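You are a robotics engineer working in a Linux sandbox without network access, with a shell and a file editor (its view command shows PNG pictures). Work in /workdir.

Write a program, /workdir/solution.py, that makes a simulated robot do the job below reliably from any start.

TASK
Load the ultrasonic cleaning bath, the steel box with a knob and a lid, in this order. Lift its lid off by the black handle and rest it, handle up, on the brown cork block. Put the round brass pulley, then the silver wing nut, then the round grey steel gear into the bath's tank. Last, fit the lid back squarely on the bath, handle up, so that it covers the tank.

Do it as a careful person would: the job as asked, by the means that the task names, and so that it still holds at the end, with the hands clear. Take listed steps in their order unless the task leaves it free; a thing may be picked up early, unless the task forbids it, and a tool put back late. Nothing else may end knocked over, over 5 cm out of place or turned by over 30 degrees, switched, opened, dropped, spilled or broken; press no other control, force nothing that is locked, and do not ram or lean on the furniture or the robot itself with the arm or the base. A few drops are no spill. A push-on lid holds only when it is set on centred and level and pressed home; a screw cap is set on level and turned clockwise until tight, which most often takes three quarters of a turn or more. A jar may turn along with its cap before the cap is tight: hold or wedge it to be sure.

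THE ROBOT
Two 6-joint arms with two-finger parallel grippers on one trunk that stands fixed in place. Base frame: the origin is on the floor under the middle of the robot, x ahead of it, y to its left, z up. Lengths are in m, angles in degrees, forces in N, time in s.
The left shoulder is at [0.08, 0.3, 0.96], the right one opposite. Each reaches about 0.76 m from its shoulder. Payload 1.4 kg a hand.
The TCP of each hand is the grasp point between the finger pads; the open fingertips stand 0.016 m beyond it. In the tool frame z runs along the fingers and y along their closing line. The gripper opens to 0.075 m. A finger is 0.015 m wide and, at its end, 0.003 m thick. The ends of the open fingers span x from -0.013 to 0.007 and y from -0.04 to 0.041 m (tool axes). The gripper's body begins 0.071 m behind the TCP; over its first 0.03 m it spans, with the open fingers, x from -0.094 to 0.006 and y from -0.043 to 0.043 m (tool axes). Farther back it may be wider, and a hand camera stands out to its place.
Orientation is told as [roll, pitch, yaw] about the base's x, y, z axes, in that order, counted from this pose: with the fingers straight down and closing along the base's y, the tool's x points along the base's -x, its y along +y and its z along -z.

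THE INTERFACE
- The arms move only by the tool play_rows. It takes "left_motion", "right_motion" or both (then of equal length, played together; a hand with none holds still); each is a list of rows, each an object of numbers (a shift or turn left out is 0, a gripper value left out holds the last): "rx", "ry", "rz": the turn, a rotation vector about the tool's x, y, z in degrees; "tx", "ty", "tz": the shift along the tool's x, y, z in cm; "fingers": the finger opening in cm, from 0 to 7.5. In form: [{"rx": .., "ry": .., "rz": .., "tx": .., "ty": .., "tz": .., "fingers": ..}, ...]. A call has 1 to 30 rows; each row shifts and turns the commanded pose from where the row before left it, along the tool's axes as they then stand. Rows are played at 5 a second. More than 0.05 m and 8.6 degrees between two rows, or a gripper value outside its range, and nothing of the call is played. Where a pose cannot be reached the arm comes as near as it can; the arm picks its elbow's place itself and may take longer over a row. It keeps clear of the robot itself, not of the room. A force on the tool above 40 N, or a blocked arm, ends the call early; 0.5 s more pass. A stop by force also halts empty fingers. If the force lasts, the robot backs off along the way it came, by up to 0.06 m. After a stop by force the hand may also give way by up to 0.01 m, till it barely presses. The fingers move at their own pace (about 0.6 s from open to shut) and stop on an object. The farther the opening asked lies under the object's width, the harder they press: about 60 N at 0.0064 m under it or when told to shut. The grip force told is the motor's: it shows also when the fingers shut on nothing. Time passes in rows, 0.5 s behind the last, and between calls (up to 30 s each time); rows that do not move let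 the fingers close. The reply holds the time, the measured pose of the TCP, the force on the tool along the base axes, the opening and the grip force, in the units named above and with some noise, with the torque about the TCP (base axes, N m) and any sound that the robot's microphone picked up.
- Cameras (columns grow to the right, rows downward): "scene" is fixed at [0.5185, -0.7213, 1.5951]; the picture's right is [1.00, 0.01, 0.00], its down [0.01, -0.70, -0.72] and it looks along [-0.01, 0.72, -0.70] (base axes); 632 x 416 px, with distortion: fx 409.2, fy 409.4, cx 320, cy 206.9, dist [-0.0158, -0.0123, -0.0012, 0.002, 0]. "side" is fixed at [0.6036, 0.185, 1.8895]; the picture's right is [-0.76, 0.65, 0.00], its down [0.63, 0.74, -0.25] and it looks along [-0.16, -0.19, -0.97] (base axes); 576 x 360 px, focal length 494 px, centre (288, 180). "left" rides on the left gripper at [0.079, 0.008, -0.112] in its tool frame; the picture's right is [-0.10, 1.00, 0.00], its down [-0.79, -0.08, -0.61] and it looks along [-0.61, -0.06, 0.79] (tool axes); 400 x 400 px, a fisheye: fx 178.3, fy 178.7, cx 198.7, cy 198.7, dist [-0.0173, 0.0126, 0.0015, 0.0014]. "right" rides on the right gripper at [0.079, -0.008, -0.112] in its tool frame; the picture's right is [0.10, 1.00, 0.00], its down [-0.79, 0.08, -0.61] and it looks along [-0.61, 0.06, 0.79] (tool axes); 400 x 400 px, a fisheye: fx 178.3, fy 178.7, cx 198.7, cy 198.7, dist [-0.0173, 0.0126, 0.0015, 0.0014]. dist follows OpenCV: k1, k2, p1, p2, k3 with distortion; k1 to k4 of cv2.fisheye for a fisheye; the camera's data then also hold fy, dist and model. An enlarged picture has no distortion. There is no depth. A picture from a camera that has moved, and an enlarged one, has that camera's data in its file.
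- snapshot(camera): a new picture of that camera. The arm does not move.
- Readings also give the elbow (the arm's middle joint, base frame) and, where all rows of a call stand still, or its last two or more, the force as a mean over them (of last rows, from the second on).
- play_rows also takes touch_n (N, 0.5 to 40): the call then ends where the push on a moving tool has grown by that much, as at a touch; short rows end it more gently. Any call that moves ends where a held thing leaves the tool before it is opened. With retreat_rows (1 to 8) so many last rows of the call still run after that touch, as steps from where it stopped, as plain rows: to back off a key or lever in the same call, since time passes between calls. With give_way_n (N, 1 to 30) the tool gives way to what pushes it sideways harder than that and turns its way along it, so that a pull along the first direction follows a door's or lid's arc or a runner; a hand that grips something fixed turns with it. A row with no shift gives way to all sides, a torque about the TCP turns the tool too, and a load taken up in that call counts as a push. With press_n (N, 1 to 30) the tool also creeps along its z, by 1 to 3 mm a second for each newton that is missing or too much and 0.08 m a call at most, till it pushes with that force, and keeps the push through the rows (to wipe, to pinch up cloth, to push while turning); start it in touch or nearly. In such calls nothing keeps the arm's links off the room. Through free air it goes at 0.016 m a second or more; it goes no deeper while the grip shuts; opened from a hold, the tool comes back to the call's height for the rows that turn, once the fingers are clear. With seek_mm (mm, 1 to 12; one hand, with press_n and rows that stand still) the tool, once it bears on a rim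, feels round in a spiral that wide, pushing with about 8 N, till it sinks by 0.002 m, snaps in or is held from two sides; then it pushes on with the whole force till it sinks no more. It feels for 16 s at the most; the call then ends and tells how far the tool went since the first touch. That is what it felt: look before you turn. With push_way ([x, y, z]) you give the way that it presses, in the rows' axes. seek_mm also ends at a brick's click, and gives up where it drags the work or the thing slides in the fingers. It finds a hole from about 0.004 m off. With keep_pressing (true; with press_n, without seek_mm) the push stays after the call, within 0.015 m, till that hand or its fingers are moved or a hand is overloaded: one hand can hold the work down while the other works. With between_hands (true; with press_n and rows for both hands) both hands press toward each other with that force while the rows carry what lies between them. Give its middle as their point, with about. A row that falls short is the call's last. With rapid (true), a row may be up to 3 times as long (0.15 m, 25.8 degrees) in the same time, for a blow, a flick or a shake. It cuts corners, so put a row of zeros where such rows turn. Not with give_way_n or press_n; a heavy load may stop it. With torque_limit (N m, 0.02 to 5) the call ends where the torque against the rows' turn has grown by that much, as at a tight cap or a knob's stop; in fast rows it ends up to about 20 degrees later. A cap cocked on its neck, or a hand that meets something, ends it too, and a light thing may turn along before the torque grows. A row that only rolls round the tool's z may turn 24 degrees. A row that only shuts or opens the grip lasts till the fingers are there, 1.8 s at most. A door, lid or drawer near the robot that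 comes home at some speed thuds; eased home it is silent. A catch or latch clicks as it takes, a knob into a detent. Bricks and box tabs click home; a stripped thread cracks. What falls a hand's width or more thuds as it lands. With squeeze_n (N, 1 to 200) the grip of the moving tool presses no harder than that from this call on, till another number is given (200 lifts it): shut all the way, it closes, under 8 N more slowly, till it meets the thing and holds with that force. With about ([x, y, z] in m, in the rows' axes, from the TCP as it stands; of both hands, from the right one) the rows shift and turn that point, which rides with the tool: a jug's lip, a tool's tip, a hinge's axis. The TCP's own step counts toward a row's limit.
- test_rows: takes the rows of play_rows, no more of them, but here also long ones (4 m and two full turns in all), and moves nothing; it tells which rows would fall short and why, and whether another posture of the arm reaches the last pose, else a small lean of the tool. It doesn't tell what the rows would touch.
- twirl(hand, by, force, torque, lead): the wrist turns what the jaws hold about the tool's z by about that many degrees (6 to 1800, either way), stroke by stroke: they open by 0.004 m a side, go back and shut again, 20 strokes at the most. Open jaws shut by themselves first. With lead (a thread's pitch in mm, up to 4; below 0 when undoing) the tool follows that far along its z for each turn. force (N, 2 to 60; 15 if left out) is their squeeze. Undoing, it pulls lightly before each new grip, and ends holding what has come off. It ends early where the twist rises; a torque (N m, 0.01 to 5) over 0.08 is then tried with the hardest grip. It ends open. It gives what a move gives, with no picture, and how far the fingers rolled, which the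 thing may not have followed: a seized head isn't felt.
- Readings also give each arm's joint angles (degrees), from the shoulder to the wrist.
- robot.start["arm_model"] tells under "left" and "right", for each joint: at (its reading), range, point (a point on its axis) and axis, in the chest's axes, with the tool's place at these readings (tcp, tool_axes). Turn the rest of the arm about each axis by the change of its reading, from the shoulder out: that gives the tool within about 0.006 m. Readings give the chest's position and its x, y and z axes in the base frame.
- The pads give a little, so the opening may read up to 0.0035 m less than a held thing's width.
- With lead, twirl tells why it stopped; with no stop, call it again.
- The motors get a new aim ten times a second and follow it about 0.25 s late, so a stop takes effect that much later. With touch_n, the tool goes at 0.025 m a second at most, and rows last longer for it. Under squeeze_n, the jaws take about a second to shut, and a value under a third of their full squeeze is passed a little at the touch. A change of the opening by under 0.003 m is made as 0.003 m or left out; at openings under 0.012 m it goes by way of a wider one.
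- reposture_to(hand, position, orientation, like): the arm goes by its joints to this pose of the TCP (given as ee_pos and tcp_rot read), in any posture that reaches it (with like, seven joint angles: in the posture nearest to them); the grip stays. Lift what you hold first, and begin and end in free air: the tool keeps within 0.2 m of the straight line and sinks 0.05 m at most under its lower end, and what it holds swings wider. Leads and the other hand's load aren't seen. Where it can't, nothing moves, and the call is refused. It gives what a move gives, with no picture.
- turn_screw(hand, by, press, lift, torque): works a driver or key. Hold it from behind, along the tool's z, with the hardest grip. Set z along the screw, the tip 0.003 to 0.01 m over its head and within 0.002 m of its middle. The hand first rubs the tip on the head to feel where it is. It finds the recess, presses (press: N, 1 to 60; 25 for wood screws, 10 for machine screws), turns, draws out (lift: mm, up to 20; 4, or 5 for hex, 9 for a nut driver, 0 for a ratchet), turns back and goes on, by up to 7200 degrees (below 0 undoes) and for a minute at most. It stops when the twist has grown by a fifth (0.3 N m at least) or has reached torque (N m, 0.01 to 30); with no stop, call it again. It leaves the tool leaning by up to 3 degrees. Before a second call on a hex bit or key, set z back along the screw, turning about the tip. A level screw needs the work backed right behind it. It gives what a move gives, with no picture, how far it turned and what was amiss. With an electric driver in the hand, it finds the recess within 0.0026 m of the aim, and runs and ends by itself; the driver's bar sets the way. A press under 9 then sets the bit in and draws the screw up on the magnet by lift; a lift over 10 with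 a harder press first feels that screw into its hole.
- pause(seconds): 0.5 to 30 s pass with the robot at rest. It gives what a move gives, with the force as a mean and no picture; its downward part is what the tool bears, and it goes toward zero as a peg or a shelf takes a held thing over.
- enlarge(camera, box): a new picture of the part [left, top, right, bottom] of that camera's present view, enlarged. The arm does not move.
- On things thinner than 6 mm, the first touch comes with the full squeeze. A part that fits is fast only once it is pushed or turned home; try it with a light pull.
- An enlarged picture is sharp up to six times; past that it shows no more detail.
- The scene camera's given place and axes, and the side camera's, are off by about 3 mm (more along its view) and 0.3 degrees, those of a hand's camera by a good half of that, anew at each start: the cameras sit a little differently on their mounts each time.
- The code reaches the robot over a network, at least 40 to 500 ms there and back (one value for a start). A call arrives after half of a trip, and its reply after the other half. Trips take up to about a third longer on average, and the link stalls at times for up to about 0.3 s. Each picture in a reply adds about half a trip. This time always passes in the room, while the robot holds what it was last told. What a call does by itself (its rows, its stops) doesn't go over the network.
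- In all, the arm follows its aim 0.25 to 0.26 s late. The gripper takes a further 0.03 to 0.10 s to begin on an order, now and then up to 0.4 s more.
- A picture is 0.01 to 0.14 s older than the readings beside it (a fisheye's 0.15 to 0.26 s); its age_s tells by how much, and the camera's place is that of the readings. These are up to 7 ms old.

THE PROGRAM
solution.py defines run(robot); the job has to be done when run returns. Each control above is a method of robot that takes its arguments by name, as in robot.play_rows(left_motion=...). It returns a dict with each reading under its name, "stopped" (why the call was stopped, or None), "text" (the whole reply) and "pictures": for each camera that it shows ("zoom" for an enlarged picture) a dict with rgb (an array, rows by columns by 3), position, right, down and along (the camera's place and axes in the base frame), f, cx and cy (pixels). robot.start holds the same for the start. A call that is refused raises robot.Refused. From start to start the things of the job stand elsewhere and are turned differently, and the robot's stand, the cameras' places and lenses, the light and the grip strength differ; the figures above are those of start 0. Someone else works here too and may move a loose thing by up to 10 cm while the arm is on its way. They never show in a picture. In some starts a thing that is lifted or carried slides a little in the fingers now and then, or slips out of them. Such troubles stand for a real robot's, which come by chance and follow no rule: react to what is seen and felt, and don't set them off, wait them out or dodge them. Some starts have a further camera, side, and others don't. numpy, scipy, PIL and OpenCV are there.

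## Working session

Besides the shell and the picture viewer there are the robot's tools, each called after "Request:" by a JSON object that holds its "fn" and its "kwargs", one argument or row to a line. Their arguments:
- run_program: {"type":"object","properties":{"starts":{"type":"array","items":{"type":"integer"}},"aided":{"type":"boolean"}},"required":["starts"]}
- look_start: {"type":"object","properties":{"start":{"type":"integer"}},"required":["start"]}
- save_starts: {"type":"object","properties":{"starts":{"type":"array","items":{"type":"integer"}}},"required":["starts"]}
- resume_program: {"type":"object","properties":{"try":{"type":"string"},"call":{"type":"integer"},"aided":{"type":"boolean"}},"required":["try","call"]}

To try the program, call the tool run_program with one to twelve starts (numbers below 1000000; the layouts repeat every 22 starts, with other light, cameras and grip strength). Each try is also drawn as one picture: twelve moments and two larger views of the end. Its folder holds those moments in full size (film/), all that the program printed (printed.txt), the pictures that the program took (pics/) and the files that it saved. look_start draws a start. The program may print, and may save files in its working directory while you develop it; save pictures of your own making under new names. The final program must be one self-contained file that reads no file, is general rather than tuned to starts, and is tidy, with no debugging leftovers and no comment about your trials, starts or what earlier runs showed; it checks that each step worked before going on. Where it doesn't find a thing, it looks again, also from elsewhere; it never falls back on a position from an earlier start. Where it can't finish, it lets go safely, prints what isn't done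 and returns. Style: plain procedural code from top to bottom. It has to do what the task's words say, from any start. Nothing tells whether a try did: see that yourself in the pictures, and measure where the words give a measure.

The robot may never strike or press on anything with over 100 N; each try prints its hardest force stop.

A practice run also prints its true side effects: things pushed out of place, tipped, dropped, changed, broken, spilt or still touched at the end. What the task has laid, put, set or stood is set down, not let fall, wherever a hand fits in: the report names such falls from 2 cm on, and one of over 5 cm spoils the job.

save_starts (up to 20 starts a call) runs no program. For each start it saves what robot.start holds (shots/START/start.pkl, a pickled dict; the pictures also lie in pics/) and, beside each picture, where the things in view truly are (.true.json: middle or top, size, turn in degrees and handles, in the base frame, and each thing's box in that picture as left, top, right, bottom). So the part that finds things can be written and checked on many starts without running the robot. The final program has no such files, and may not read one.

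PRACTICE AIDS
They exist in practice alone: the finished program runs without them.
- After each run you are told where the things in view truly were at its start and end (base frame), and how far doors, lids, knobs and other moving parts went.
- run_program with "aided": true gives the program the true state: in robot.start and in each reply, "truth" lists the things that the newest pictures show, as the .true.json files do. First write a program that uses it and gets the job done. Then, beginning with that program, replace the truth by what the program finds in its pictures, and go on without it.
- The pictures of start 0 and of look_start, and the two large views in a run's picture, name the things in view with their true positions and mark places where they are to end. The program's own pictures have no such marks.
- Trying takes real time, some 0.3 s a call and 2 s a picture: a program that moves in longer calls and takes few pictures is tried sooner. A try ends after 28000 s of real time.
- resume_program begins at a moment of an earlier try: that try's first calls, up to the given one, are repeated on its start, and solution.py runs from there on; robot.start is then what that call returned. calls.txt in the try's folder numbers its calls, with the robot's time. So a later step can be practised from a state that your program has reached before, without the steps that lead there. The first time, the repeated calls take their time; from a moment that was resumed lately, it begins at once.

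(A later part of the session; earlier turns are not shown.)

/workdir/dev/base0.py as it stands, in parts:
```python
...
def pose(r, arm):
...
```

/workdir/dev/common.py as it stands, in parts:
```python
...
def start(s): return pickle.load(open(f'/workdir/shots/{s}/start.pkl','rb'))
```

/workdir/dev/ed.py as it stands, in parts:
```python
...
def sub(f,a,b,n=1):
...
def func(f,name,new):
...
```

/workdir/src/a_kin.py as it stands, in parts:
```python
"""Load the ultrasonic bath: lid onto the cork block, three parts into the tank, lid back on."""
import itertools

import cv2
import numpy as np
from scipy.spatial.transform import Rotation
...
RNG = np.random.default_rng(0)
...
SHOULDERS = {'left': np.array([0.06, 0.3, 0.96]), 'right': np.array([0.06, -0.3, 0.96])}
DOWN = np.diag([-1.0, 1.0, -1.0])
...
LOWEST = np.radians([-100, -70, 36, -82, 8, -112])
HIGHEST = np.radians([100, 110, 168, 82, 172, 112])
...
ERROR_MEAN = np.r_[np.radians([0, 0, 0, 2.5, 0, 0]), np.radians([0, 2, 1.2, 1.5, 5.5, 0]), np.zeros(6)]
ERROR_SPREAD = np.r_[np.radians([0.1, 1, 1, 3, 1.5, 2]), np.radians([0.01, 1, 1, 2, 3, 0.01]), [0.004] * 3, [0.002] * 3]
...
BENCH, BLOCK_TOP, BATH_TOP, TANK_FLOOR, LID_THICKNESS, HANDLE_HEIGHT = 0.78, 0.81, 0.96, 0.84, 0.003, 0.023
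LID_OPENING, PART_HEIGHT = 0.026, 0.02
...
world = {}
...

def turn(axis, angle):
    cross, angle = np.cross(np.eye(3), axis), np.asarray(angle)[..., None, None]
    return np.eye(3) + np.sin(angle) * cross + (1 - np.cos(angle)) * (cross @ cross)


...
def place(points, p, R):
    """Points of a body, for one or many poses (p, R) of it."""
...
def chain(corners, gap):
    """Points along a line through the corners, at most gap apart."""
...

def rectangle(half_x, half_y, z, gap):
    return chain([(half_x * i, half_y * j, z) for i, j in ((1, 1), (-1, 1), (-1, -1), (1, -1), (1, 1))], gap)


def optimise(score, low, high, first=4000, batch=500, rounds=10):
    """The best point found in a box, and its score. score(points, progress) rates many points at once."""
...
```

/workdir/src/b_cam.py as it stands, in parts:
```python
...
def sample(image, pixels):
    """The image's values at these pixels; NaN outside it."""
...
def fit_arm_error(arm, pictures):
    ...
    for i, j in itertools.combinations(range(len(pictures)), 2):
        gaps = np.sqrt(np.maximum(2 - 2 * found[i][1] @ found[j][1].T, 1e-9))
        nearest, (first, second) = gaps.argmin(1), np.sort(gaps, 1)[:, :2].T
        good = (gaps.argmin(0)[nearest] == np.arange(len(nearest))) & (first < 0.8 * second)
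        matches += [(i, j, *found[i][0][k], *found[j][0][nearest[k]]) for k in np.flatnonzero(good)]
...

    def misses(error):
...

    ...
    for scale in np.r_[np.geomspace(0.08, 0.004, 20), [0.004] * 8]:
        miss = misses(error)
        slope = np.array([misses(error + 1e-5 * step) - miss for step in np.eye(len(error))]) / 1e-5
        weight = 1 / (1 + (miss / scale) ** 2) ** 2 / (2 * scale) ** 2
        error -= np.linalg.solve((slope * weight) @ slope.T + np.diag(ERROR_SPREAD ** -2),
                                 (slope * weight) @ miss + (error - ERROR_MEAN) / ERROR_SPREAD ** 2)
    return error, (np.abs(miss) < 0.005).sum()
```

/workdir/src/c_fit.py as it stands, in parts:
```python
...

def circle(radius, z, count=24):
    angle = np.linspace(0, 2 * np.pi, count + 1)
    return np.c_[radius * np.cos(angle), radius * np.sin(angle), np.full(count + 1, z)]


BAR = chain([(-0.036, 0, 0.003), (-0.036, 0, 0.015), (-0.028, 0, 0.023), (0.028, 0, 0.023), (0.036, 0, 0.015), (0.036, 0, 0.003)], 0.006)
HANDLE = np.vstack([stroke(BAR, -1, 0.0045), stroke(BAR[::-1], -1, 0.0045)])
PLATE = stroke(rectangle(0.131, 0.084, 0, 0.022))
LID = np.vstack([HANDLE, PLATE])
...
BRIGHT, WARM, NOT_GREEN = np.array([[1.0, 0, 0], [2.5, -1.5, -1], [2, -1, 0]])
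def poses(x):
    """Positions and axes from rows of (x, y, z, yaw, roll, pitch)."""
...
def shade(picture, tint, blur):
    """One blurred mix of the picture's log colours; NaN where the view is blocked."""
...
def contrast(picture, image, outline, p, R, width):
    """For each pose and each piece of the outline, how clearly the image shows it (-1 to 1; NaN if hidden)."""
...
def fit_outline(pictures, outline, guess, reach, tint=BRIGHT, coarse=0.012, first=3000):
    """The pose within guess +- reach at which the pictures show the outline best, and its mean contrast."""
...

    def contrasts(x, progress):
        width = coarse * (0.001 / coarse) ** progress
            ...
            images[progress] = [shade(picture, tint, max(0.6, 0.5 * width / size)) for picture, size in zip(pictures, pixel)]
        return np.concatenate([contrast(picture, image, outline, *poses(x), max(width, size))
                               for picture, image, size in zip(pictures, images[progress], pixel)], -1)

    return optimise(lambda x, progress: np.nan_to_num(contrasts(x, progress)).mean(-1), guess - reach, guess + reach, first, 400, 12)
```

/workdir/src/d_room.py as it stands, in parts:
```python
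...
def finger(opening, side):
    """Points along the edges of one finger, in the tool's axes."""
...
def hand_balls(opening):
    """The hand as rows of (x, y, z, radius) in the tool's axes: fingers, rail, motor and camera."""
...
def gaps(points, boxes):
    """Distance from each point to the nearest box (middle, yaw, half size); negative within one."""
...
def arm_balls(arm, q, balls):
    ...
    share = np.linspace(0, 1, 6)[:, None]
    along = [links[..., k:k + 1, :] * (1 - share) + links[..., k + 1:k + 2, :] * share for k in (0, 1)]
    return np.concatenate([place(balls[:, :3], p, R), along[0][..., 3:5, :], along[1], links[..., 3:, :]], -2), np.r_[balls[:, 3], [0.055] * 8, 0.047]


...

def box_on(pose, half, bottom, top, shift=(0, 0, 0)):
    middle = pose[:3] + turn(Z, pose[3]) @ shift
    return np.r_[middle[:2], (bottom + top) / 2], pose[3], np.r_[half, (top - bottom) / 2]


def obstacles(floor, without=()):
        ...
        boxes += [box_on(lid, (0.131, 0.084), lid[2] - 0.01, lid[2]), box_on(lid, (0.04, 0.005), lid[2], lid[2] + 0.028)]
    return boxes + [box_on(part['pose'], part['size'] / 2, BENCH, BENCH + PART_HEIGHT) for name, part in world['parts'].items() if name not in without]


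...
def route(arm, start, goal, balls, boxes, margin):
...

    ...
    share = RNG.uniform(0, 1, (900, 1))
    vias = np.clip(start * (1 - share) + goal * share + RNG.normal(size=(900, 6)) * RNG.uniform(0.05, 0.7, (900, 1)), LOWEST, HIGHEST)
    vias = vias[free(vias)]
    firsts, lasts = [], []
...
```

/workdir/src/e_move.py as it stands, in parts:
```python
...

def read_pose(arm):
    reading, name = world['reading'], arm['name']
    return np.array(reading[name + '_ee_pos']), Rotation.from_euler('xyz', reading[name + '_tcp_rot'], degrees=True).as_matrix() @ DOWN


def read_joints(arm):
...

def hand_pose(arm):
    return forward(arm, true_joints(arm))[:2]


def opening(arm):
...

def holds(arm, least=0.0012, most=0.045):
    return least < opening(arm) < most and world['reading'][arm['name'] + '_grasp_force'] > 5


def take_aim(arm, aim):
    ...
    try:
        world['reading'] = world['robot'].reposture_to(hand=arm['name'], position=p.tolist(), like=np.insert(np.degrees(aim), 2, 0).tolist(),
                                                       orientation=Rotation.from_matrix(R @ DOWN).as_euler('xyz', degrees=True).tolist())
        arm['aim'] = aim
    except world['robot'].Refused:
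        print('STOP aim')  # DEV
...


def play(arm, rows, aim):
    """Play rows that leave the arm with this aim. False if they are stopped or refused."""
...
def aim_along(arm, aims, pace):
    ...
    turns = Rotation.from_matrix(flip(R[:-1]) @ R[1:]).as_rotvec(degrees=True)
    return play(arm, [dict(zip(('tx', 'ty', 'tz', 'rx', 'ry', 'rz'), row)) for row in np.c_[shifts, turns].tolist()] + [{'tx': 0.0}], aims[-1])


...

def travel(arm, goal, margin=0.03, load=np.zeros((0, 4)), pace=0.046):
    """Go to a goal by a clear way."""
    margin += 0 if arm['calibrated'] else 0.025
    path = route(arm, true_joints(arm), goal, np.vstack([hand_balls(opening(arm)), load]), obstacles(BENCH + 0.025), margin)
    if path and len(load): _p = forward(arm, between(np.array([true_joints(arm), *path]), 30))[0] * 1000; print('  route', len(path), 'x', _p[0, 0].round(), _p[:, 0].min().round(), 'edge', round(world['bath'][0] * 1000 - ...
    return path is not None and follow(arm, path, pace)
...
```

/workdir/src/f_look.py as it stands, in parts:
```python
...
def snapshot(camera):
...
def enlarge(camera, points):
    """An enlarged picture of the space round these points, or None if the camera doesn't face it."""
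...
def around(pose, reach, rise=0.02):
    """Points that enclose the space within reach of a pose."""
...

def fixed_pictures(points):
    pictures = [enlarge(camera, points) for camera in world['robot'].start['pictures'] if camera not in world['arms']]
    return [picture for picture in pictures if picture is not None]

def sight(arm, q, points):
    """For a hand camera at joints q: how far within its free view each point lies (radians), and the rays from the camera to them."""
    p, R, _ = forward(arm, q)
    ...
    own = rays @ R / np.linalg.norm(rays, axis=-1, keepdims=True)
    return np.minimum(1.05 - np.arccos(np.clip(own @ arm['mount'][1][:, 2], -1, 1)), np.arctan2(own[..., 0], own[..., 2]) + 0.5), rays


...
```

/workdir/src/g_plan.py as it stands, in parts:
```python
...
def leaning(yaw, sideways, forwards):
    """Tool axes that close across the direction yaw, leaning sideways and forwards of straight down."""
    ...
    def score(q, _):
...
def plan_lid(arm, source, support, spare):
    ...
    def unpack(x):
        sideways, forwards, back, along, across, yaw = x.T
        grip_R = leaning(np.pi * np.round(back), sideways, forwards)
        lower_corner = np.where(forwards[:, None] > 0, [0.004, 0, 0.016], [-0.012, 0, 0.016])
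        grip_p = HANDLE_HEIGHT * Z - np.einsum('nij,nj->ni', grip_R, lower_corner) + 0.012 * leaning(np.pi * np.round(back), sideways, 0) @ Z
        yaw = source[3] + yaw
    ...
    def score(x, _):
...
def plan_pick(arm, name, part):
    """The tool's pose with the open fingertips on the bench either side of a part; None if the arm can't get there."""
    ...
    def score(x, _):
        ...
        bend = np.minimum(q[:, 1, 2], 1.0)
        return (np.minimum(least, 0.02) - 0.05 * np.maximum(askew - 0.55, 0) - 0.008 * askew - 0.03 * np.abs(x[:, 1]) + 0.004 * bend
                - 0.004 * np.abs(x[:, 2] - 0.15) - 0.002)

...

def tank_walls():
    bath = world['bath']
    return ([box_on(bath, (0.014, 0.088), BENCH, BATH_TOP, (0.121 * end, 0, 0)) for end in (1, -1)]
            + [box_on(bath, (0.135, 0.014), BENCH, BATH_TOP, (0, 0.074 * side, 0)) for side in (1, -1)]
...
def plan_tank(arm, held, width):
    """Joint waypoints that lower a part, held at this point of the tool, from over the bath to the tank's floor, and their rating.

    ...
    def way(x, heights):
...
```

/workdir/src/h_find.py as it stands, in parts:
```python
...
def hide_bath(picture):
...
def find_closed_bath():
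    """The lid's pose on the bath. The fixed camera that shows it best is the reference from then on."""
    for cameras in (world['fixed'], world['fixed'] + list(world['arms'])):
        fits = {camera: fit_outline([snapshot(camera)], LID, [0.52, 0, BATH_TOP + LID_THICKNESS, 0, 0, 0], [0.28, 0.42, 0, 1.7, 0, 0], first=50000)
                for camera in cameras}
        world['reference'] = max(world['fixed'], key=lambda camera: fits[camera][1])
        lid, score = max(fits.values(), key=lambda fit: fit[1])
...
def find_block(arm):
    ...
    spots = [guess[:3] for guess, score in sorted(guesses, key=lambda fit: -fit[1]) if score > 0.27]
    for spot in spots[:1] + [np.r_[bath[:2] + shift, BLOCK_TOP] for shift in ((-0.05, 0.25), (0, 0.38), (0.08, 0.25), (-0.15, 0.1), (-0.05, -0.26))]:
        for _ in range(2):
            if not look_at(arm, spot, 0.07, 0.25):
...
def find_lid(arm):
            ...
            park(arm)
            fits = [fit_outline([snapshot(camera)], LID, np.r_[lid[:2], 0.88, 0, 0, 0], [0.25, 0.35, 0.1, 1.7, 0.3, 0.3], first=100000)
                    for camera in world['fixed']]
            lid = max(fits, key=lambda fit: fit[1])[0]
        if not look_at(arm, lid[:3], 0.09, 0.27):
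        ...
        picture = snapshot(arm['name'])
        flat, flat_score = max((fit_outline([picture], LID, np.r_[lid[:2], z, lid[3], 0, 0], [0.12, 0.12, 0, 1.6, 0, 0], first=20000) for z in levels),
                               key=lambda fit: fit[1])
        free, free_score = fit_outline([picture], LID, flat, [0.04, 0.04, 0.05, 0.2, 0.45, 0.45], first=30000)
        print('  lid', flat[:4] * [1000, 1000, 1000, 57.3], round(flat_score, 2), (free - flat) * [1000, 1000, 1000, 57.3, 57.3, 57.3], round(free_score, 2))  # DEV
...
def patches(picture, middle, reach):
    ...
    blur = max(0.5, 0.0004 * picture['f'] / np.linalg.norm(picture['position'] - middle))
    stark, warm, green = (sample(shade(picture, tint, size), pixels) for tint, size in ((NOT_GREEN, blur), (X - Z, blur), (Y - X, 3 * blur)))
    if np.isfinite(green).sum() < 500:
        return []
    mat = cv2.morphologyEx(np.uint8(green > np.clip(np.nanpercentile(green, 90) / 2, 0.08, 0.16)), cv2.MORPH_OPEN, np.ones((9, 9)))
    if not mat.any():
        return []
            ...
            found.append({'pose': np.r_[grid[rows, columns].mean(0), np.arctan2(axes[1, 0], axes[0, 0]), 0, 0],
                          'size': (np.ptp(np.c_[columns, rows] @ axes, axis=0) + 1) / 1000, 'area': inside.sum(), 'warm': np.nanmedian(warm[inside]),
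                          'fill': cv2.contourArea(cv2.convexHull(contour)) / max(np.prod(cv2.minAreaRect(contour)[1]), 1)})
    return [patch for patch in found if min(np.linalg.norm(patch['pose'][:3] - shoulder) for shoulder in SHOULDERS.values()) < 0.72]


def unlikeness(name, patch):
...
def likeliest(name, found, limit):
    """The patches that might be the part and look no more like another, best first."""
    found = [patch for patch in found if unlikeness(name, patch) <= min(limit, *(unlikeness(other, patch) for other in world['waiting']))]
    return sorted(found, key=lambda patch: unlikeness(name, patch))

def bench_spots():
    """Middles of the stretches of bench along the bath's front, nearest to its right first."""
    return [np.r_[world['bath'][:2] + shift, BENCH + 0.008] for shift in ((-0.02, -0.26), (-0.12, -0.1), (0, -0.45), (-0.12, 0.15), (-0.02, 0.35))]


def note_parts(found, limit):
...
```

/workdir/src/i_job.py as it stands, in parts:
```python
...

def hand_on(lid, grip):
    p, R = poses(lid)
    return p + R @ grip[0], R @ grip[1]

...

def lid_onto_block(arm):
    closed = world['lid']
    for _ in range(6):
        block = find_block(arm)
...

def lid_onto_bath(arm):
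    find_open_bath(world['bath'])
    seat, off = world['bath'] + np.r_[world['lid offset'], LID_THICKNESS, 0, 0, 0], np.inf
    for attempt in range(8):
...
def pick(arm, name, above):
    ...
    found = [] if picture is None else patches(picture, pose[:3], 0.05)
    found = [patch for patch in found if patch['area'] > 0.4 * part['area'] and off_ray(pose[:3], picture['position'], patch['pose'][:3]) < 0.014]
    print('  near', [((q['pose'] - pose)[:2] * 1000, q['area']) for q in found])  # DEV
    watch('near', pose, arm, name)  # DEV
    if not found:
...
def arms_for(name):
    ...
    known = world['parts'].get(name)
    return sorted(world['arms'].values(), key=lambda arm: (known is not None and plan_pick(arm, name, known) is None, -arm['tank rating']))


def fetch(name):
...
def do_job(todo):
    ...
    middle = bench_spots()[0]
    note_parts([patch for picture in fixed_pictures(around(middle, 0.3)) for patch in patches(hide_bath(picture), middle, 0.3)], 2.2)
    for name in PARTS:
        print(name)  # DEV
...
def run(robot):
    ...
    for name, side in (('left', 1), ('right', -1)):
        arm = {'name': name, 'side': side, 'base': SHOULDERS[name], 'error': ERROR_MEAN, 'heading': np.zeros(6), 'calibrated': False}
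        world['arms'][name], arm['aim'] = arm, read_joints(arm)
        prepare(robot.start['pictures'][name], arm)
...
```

```bash
cd /workdir && cat > /tmp/e2.py <<'EOF'
exec(open('dev/ed.py').read())
# ---- a_kin
sub('a_kin.py', '''"""Load the ultrasonic bath: lid onto the cork block, three parts into the tank, lid back on."""''',
'''"""Load the ultrasonic bath: lid onto the cork block, three parts into the tank, lid back on.

A fixed camera finds the bath. Each arm learns the errors of its readings from its own camera, and that camera
then finds what the arm is to take and checks each step. Lengths are in metres and angles in radians.
"""''')
sub('a_kin.py', '''def turn(axis, angle):
''', '''def turn(axis, angle):
    """The rotation matrix about an axis, for one or many angles."""
''')
sub('a_kin.py', '''def rectangle(half_x, half_y, z, gap):
''', '''def rectangle(half_x, half_y, z, gap):
    """Points anticlockwise round a level rectangle."""
''')
sub('a_kin.py', '''def optimise(''', '''def circle(radius, z, count=24):
    """Points anticlockwise round a level circle."""
    angle = np.linspace(0, 2 * np.pi, count + 1)
    return np.c_[radius * np.cos(angle), radius * np.sin(angle), np.full(count + 1, z)]


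def optimise(''')
# ---- b_cam
sub('b_cam.py', '''        gaps = np.sqrt(np.maximum(2 - 2 * found[i][1] @ found[j][1].T, 1e-9))
        nearest, (first, second) = gaps.argmin(1), np.sort(gaps, 1)[:, :2].T
        good = (gaps.argmin(0)[nearest]''', '''        apart = np.sqrt(np.maximum(2 - 2 * found[i][1] @ found[j][1].T, 1e-9))
        nearest, (first, second) = apart.argmin(1), np.sort(apart, 1)[:, :2].T
        good = (apart.argmin(0)[nearest]''')
sub('b_cam.py', '''        miss = misses(error)
        slope = np.array([misses(error + 1e-5 * step) - miss for step in np.eye(len(error))]) / 1e-5
        weight = 1 / (1 + (miss / scale) ** 2) ** 2 / (2 * scale) ** 2
        error -= np.linalg.solve((slope * weight) @ slope.T + np.diag(ERROR_SPREAD ** -2),
                                 (slope * weight) @ miss + (error - ERROR_MEAN) / ERROR_SPREAD ** 2)
    return error, (np.abs(miss) < 0.005).sum()''', '''        off = misses(error)
        slope = np.array([misses(error + 1e-5 * step) - off for step in np.eye(len(error))]) / 1e-5
        weight = 1 / (1 + (off / scale) ** 2) ** 2 / (2 * scale) ** 2
        error -= np.linalg.solve((slope * weight) @ slope.T + np.diag(ERROR_SPREAD ** -2),
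                                 (slope * weight) @ off + (error - ERROR_MEAN) / ERROR_SPREAD ** 2)
    return error, (np.abs(off) < 0.005).sum()''')
# ---- c_fit
sub('c_fit.py', '''def circle(radius, z, count=24):
    angle = np.linspace(0, 2 * np.pi, count + 1)
    return np.c_[radius * np.cos(angle), radius * np.sin(angle), np.full(count + 1, z)]


BAR = chain([(-0.036, 0, 0.003), (-0.036, 0, 0.015), (-0.028, 0, 0.023), (0.028, 0, 0.023), (0.036, 0, 0.015), (0.036, 0, 0.003)], 0.006)
''', '''# The outlines of the lid, the open bath and the block, and the colour mixes in which things stand out.
BAR = chain([(-0.036, 0, 0.003), (-0.036, 0, 0.015), (-0.028, 0, 0.023),
             (0.028, 0, 0.023), (0.036, 0, 0.015), (0.036, 0, 0.003)], 0.006)
''')
sub('c_fit.py', '''    def contrasts(x, progress):''', '''    def score(x, progress):''')
sub('c_fit.py', '''        return np.concatenate([contrast(picture, image, outline, *poses(x), max(width, size))
                               for picture, image, size in zip(pictures, images[progress], pixel)], -1)

    return optimise(lambda x, progress: np.nan_to_num(contrasts(x, progress)).mean(-1), guess - reach, guess + reach, first, 400, 12)
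''', '''        contrasts = [contrast(picture, image, outline, *poses(x), max(width, size))
                     for picture, image, size in zip(pictures, images[progress], pixel)]
        return np.nan_to_num(np.concatenate(contrasts, -1)).mean(-1)

    return optimise(score, guess - reach, guess + reach, first, 400, 12)
''')
# ---- d_room
func('d_room.py', 'finger', '''def finger(width, side):
    """Points along the edges of one finger of a hand that is open by this width, in the tool's axes."""
    outer = [(0.008, 0.027, -0.05), (0.004, 0.003, 0.016), (-0.012, 0.003, 0.016), (-0.05, 0.017, -0.028), (-0.09, 0.027, -0.046)]
    inner = [(-0.012, 0, 0.016), (-0.05, 0, -0.028), (-0.094, 0, -0.046)]
    return (np.vstack([chain(outer, 0.012), chain(inner, 0.014)]) + Y * width / 2) * [1, side, 1]
''')
func('d_room.py', 'hand_balls', '''def hand_balls(width):
    """The hand as rows of (x, y, z, radius) in the tool's axes: fingers, rail, motor and camera."""
    rail = [rectangle(0.052, half, z, 0.014) - 0.044 * X for half, z in ((max(0.047, width / 2 + 0.025), -0.057), (0.045, -0.08))]
    edges = np.vstack([finger(width, 1), finger(width, -1), *rail])
    motor = chain([(-0.044, 0, -0.1, 0.031), (-0.044, 0, -0.17, 0.032)], 0.02)
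    bracket = chain([(-0.01, 0, -0.117, 0.008), (0.08, 0, -0.117, 0.012)], 0.02)
    return np.vstack([np.c_[edges, np.zeros(len(edges))], motor, bracket, (0.086, 0, -0.118, 0.025), (-0.082, 0, -0.088, 0.018)])
''')
sub('d_room.py', '''    along = [links[..., k:k + 1, :] * (1 - share) + links[..., k + 1:k + 2, :] * share for k in (0, 1)]
    return np.concatenate([place(balls[:, :3], p, R), along[0][..., 3:5, :], along[1], links[..., 3:, :]], -2), np.r_[balls[:, 3], [0.055] * 8, 0.047]
''', '''    upper, fore = (links[..., k:k + 1, :] * (1 - share) + links[..., k + 1:k + 2, :] * share for k in (0, 1))
    middles = np.concatenate([place(balls[:, :3], p, R), upper[..., 3:5, :], fore, links[..., 3:, :]], -2)
    return middles, np.r_[balls[:, 3], [0.055] * 8, 0.047]
''')
sub('d_room.py', '''def box_on(pose, half, bottom, top, shift=(0, 0, 0)):
''', '''def box_on(pose, half, bottom, top, shift=(0, 0, 0)):
    """An upright box between two heights, turned like the pose and shifted along its axes."""
''')
sub('d_room.py', '''    return boxes + [box_on(part['pose'], part['size'] / 2, BENCH, BENCH + PART_HEIGHT) for name, part in world['parts'].items() if name not in without]
''', '''    parts = [part for name, part in world['parts'].items() if name not in without]
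    return boxes + [box_on(part['pose'], part['size'] / 2, BENCH, BENCH + PART_HEIGHT) for part in parts]
''')
sub('d_room.py', '''    vias = np.clip(start * (1 - share) + goal * share + RNG.normal(size=(900, 6)) * RNG.uniform(0.05, 0.7, (900, 1)), LOWEST, HIGHEST)
''', '''    detours = RNG.normal(size=(900, 6)) * RNG.uniform(0.05, 0.7, (900, 1))
    vias = np.clip(start * (1 - share) + goal * share + detours, LOWEST, HIGHEST)
''')
# ---- e_move
func('e_move.py', 'read_pose', '''def read_pose(arm):
    """The tool's position and axes as the motors read them."""
    position, angles = (world['reading'][arm['name'] + key] for key in ('_ee_pos', '_tcp_rot'))
    return np.array(position), Rotation.from_euler('xyz', angles, degrees=True).as_matrix() @ DOWN
''')
sub('e_move.py', '''def hand_pose(arm):
''', '''def hand_pose(arm):
    """Where the tool truly is."""
''')
sub('e_move.py', '''def holds(arm, least=0.0012, most=0.045):
''', '''def holds(arm, least=0.0012, most=0.045):
    """Whether the fingers press on something of a width between these two."""
''')
sub('e_move.py', '''    try:
        world['reading'] = world['robot'].reposture_to(hand=arm['name'], position=p.tolist(), like=np.insert(np.degrees(aim), 2, 0).tolist(),
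                                                       orientation=Rotation.from_matrix(R @ DOWN).as_euler('xyz', degrees=True).tolist())
''', '''    angles = Rotation.from_matrix(R @ DOWN).as_euler('xyz', degrees=True)
    try:
        world['reading'] = world['robot'].reposture_to(hand=arm['name'], position=p.tolist(), orientation=angles.tolist(),
                                                       like=np.insert(np.degrees(aim), 2, 0).tolist())
''')
sub('e_move.py', '''    return play(arm, [dict(zip(('tx', 'ty', 'tz', 'rx', 'ry', 'rz'), row)) for row in np.c_[shifts, turns].tolist()] + [{'tx': 0.0}], aims[-1])
''', '''    rows = [dict(zip(('tx', 'ty', 'tz', 'rx', 'ry', 'rz'), row)) for row in np.c_[shifts, turns].tolist()]
    return play(arm, rows + [{'tx': 0.0}], aims[-1])
''')
sub('e_move.py', '''def travel(arm, goal, margin=0.03, load=np.zeros((0, 4)), pace=0.046):
    """Go to a goal by a clear way."""''', '''def travel(arm, goal, margin=0.03, carried=np.zeros((0, 4)), pace=0.046):
    """Go to a goal by a way that is clear for the arm and for the carried balls."""''')
sub('e_move.py', "hand_balls(opening(arm)), load])", "hand_balls(opening(arm)), carried])")
sub('e_move.py', "if path and len(load):", "if path and len(carried):")
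# ---- f_look
sub('f_look.py', '''def fixed_pictures(points):
''', '''def fixed_pictures(points):
    """Enlarged pictures of the space round these points, from each fixed camera that faces it."""
''')
sub('f_look.py', "[enlarge(camera, points) for camera in world['robot'].start['pictures'] if camera not in world['arms']]", "[enlarge(camera, points) for camera in world['fixed']]")
sub('f_look.py', '''"""For a hand camera at joints q: how far within its free view each point lies (radians), and the rays from the camera to them."""''',
 '''"""For a hand camera at joints q: by what angle each point lies within its free view, and the rays to the points."""''')
sub('f_look.py', '''    return np.minimum(1.05 - np.arccos(np.clip(own @ arm['mount'][1][:, 2], -1, 1)), np.arctan2(own[..., 0], own[..., 2]) + 0.5), rays
''', '''    off_axis = np.arccos(np.clip(own @ arm['mount'][1][:, 2], -1, 1))
    return np.minimum(1.05 - off_axis, np.arctan2(own[..., 0], own[..., 2]) + 0.5), rays
''')
# ---- g_plan
sub('g_plan.py', '''        grip_R = leaning(np.pi * np.round(back), sideways, forwards)
''', '''        grip_R, upright = (leaning(np.pi * np.round(back), sideways, lean) for lean in (forwards, 0))
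''')
sub('g_plan.py', "+ 0.012 * leaning(np.pi * np.round(back), sideways, 0) @ Z", "+ 0.012 * upright @ Z")
sub('g_plan.py', '''        return (np.minimum(least, 0.02) - 0.05 * np.maximum(askew - 0.55, 0) - 0.008 * askew - 0.03 * np.abs(x[:, 1]) + 0.004 * bend
                - 0.004 * np.abs(x[:, 2] - 0.15) - 0.002)''', '''        return (np.minimum(least, 0.02) - 0.05 * np.maximum(askew - 0.55, 0) - 0.008 * askew - 0.03 * np.abs(x[:, 1])
                + 0.004 * bend - 0.004 * np.abs(x[:, 2] - 0.15) - 0.002)''')
sub('g_plan.py', "from over the bath to the tank's floor, and their rating.", "from over the bath to its floor, and their rating.")
sub('g_plan.py', '''def tank_walls():
''', '''def tank_walls():
    """The open bath as boxes: four walls and a floor."""
''')
# ---- h_find
sub('h_find.py', '''    for cameras in (world['fixed'], world['fixed'] + list(world['arms'])):
        fits = {camera: fit_outline([snapshot(camera)], LID, [0.52, 0, BATH_TOP + LID_THICKNESS, 0, 0, 0], [0.28, 0.42, 0, 1.7, 0, 0], first=50000)
                for camera in cameras}
''', '''    ahead, reach = [0.52, 0, BATH_TOP + LID_THICKNESS, 0, 0, 0], [0.28, 0.42, 0, 1.7, 0, 0]
    for cameras in (world['fixed'], world['fixed'] + list(world['arms'])):
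        fits = {camera: fit_outline([snapshot(camera)], LID, ahead, reach, first=50000) for camera in cameras}
''')
sub('h_find.py', '''    for spot in spots[:1] + [np.r_[bath[:2] + shift, BLOCK_TOP] for shift in ((-0.05, 0.25), (0, 0.38), (0.08, 0.25), (-0.15, 0.1), (-0.05, -0.26))]:
''', '''    shifts = (-0.05, 0.25), (0, 0.38), (0.08, 0.25), (-0.15, 0.1), (-0.05, -0.26)
    for spot in spots[:1] + [np.r_[bath[:2] + shift, BLOCK_TOP] for shift in shifts]:
''')
sub('h_find.py', '''            fits = [fit_outline([snapshot(camera)], LID, np.r_[lid[:2], 0.88, 0, 0, 0], [0.25, 0.35, 0.1, 1.7, 0.3, 0.3], first=100000)
                    for camera in world['fixed']]
''', '''            guess, reach = np.r_[lid[:2], 0.88, 0, 0, 0], [0.25, 0.35, 0.1, 1.7, 0.3, 0.3]
            fits = [fit_outline([snapshot(camera)], LID, guess, reach, first=100000) for camera in world['fixed']]
''')
sub('h_find.py', '''        flat, flat_score = max((fit_outline([picture], LID, np.r_[lid[:2], z, lid[3], 0, 0], [0.12, 0.12, 0, 1.6, 0, 0], first=20000) for z in levels),
                               key=lambda fit: fit[1])
''', '''        fits = [fit_outline([picture], LID, np.r_[lid[:2], z, lid[3], 0, 0], [0.12, 0.12, 0, 1.6, 0, 0], first=20000) for z in levels]
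        flat, flat_score = max(fits, key=lambda fit: fit[1])
''')
sub('h_find.py', '''    stark, warm, green = (sample(shade(picture, tint, size), pixels) for tint, size in ((NOT_GREEN, blur), (X - Z, blur), (Y - X, 3 * blur)))
''', '''    stark, warm, green = (sample(shade(picture, *mix), pixels) for mix in ((NOT_GREEN, blur), (X - Z, blur), (Y - X, 3 * blur)))
''')
sub('h_find.py', '''    mat = cv2.morphologyEx(np.uint8(green > np.clip(np.nanpercentile(green, 90) / 2, 0.08, 0.16)), cv2.MORPH_OPEN, np.ones((9, 9)))
''', '''    mat = np.uint8(green > np.clip(np.nanpercentile(green, 90) / 2, 0.08, 0.16))
    mat = cv2.morphologyEx(mat, cv2.MORPH_OPEN, np.ones((9, 9)))
''')
sub('h_find.py', '''                          'size': (np.ptp(np.c_[columns, rows] @ axes, axis=0) + 1) / 1000, 'area': inside.sum(), 'warm': np.nanmedian(warm[inside]),
''', '''                          'size': (np.ptp(np.c_[columns, rows] @ axes, axis=0) + 1) / 1000,
                          'area': inside.sum(), 'warm': np.nanmedian(warm[inside]),
''')
sub('h_find.py', '''    return [patch for patch in found if min(np.linalg.norm(patch['pose'][:3] - shoulder) for shoulder in SHOULDERS.values()) < 0.72]
''', '''    return [patch for patch in found if np.linalg.norm(list(SHOULDERS.values()) - patch['pose'][:3], axis=1).min() < 0.72]
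''')
sub('h_find.py', '''    found = [patch for patch in found if unlikeness(name, patch) <= min(limit, *(unlikeness(other, patch) for other in world['waiting']))]
''', '''    found = [patch for patch in found
             if unlikeness(name, patch) <= min(limit, *(unlikeness(other, patch) for other in world['waiting']))]
''')
sub('h_find.py', '''    return [np.r_[world['bath'][:2] + shift, BENCH + 0.008] for shift in ((-0.02, -0.26), (-0.12, -0.1), (0, -0.45), (-0.12, 0.15), (-0.02, 0.35))]
''', '''    shifts = (-0.02, -0.26), (-0.12, -0.1), (0, -0.45), (-0.12, 0.15), (-0.02, 0.35)
    return [np.r_[world['bath'][:2] + shift, BENCH + 0.008] for shift in shifts]
''')
# ---- i_job
sub('i_job.py', '''    found = [patch for patch in found if patch['area'] > 0.4 * part['area'] and off_ray(pose[:3], picture['position'], patch['pose'][:3]) < 0.014]
''', '''    found = [patch for patch in found
             if patch['area'] > 0.4 * part['area'] and off_ray(pose[:3], picture['position'], patch['pose'][:3]) < 0.014]
''')
sub('i_job.py', '''    return sorted(world['arms'].values(), key=lambda arm: (known is not None and plan_pick(arm, name, known) is None, -arm['tank rating']))
''', '''    return sorted(world['arms'].values(),
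                  key=lambda arm: (known is not None and plan_pick(arm, name, known) is None, -arm['tank rating']))
''')
sub('i_job.py', '''    note_parts([patch for picture in fixed_pictures(around(middle, 0.3)) for patch in patches(hide_bath(picture), middle, 0.3)], 2.2)
''', '''    pictures = fixed_pictures(around(middle, 0.3))
    note_parts([patch for picture in pictures for patch in patches(hide_bath(picture), middle, 0.3)], 2.2)
''')
sub('i_job.py', '''        arm = {'name': name, 'side': side, 'base': SHOULDERS[name], 'error': ERROR_MEAN, 'heading': np.zeros(6), 'calibrated': False}
''', '''        arm = dict(name=name, side=side, base=SHOULDERS[name], error=ERROR_MEAN, heading=np.zeros(6), calibrated=False)
''')
sub('i_job.py', '''def hand_on(lid, grip):
''', '''def hand_on(lid, grip):
    """The tool's pose when it holds a lid of this pose with this grip."""
''')
sub('i_job.py', '''def lid_onto_block(arm):
''', '''def lid_onto_block(arm):
    """True once the lid is seen to lie level at the block's height and the bath is seen open."""
''')
sub('i_job.py', '''def lid_onto_bath(arm):
''', '''def lid_onto_bath(arm):
    """True once the lid is seen to sit squarely on the bath, as it sat before."""
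''')
EOF
python3 /tmp/e2.py && python3 dev/build.py final && python3 dev/lint.py && python3 -c "import solution"
```

```text
1367 lines
unused top {'run'}
longest 134 0
no doc ['flip', 'read_joints', 'true_joints', 'opening', 'set_fingers', 'park', 'snapshot', 'pick_opening', 'tank_floor', 'go_straight', 'holds_handle', 'release_lid', 'carry_part', 'run']
```

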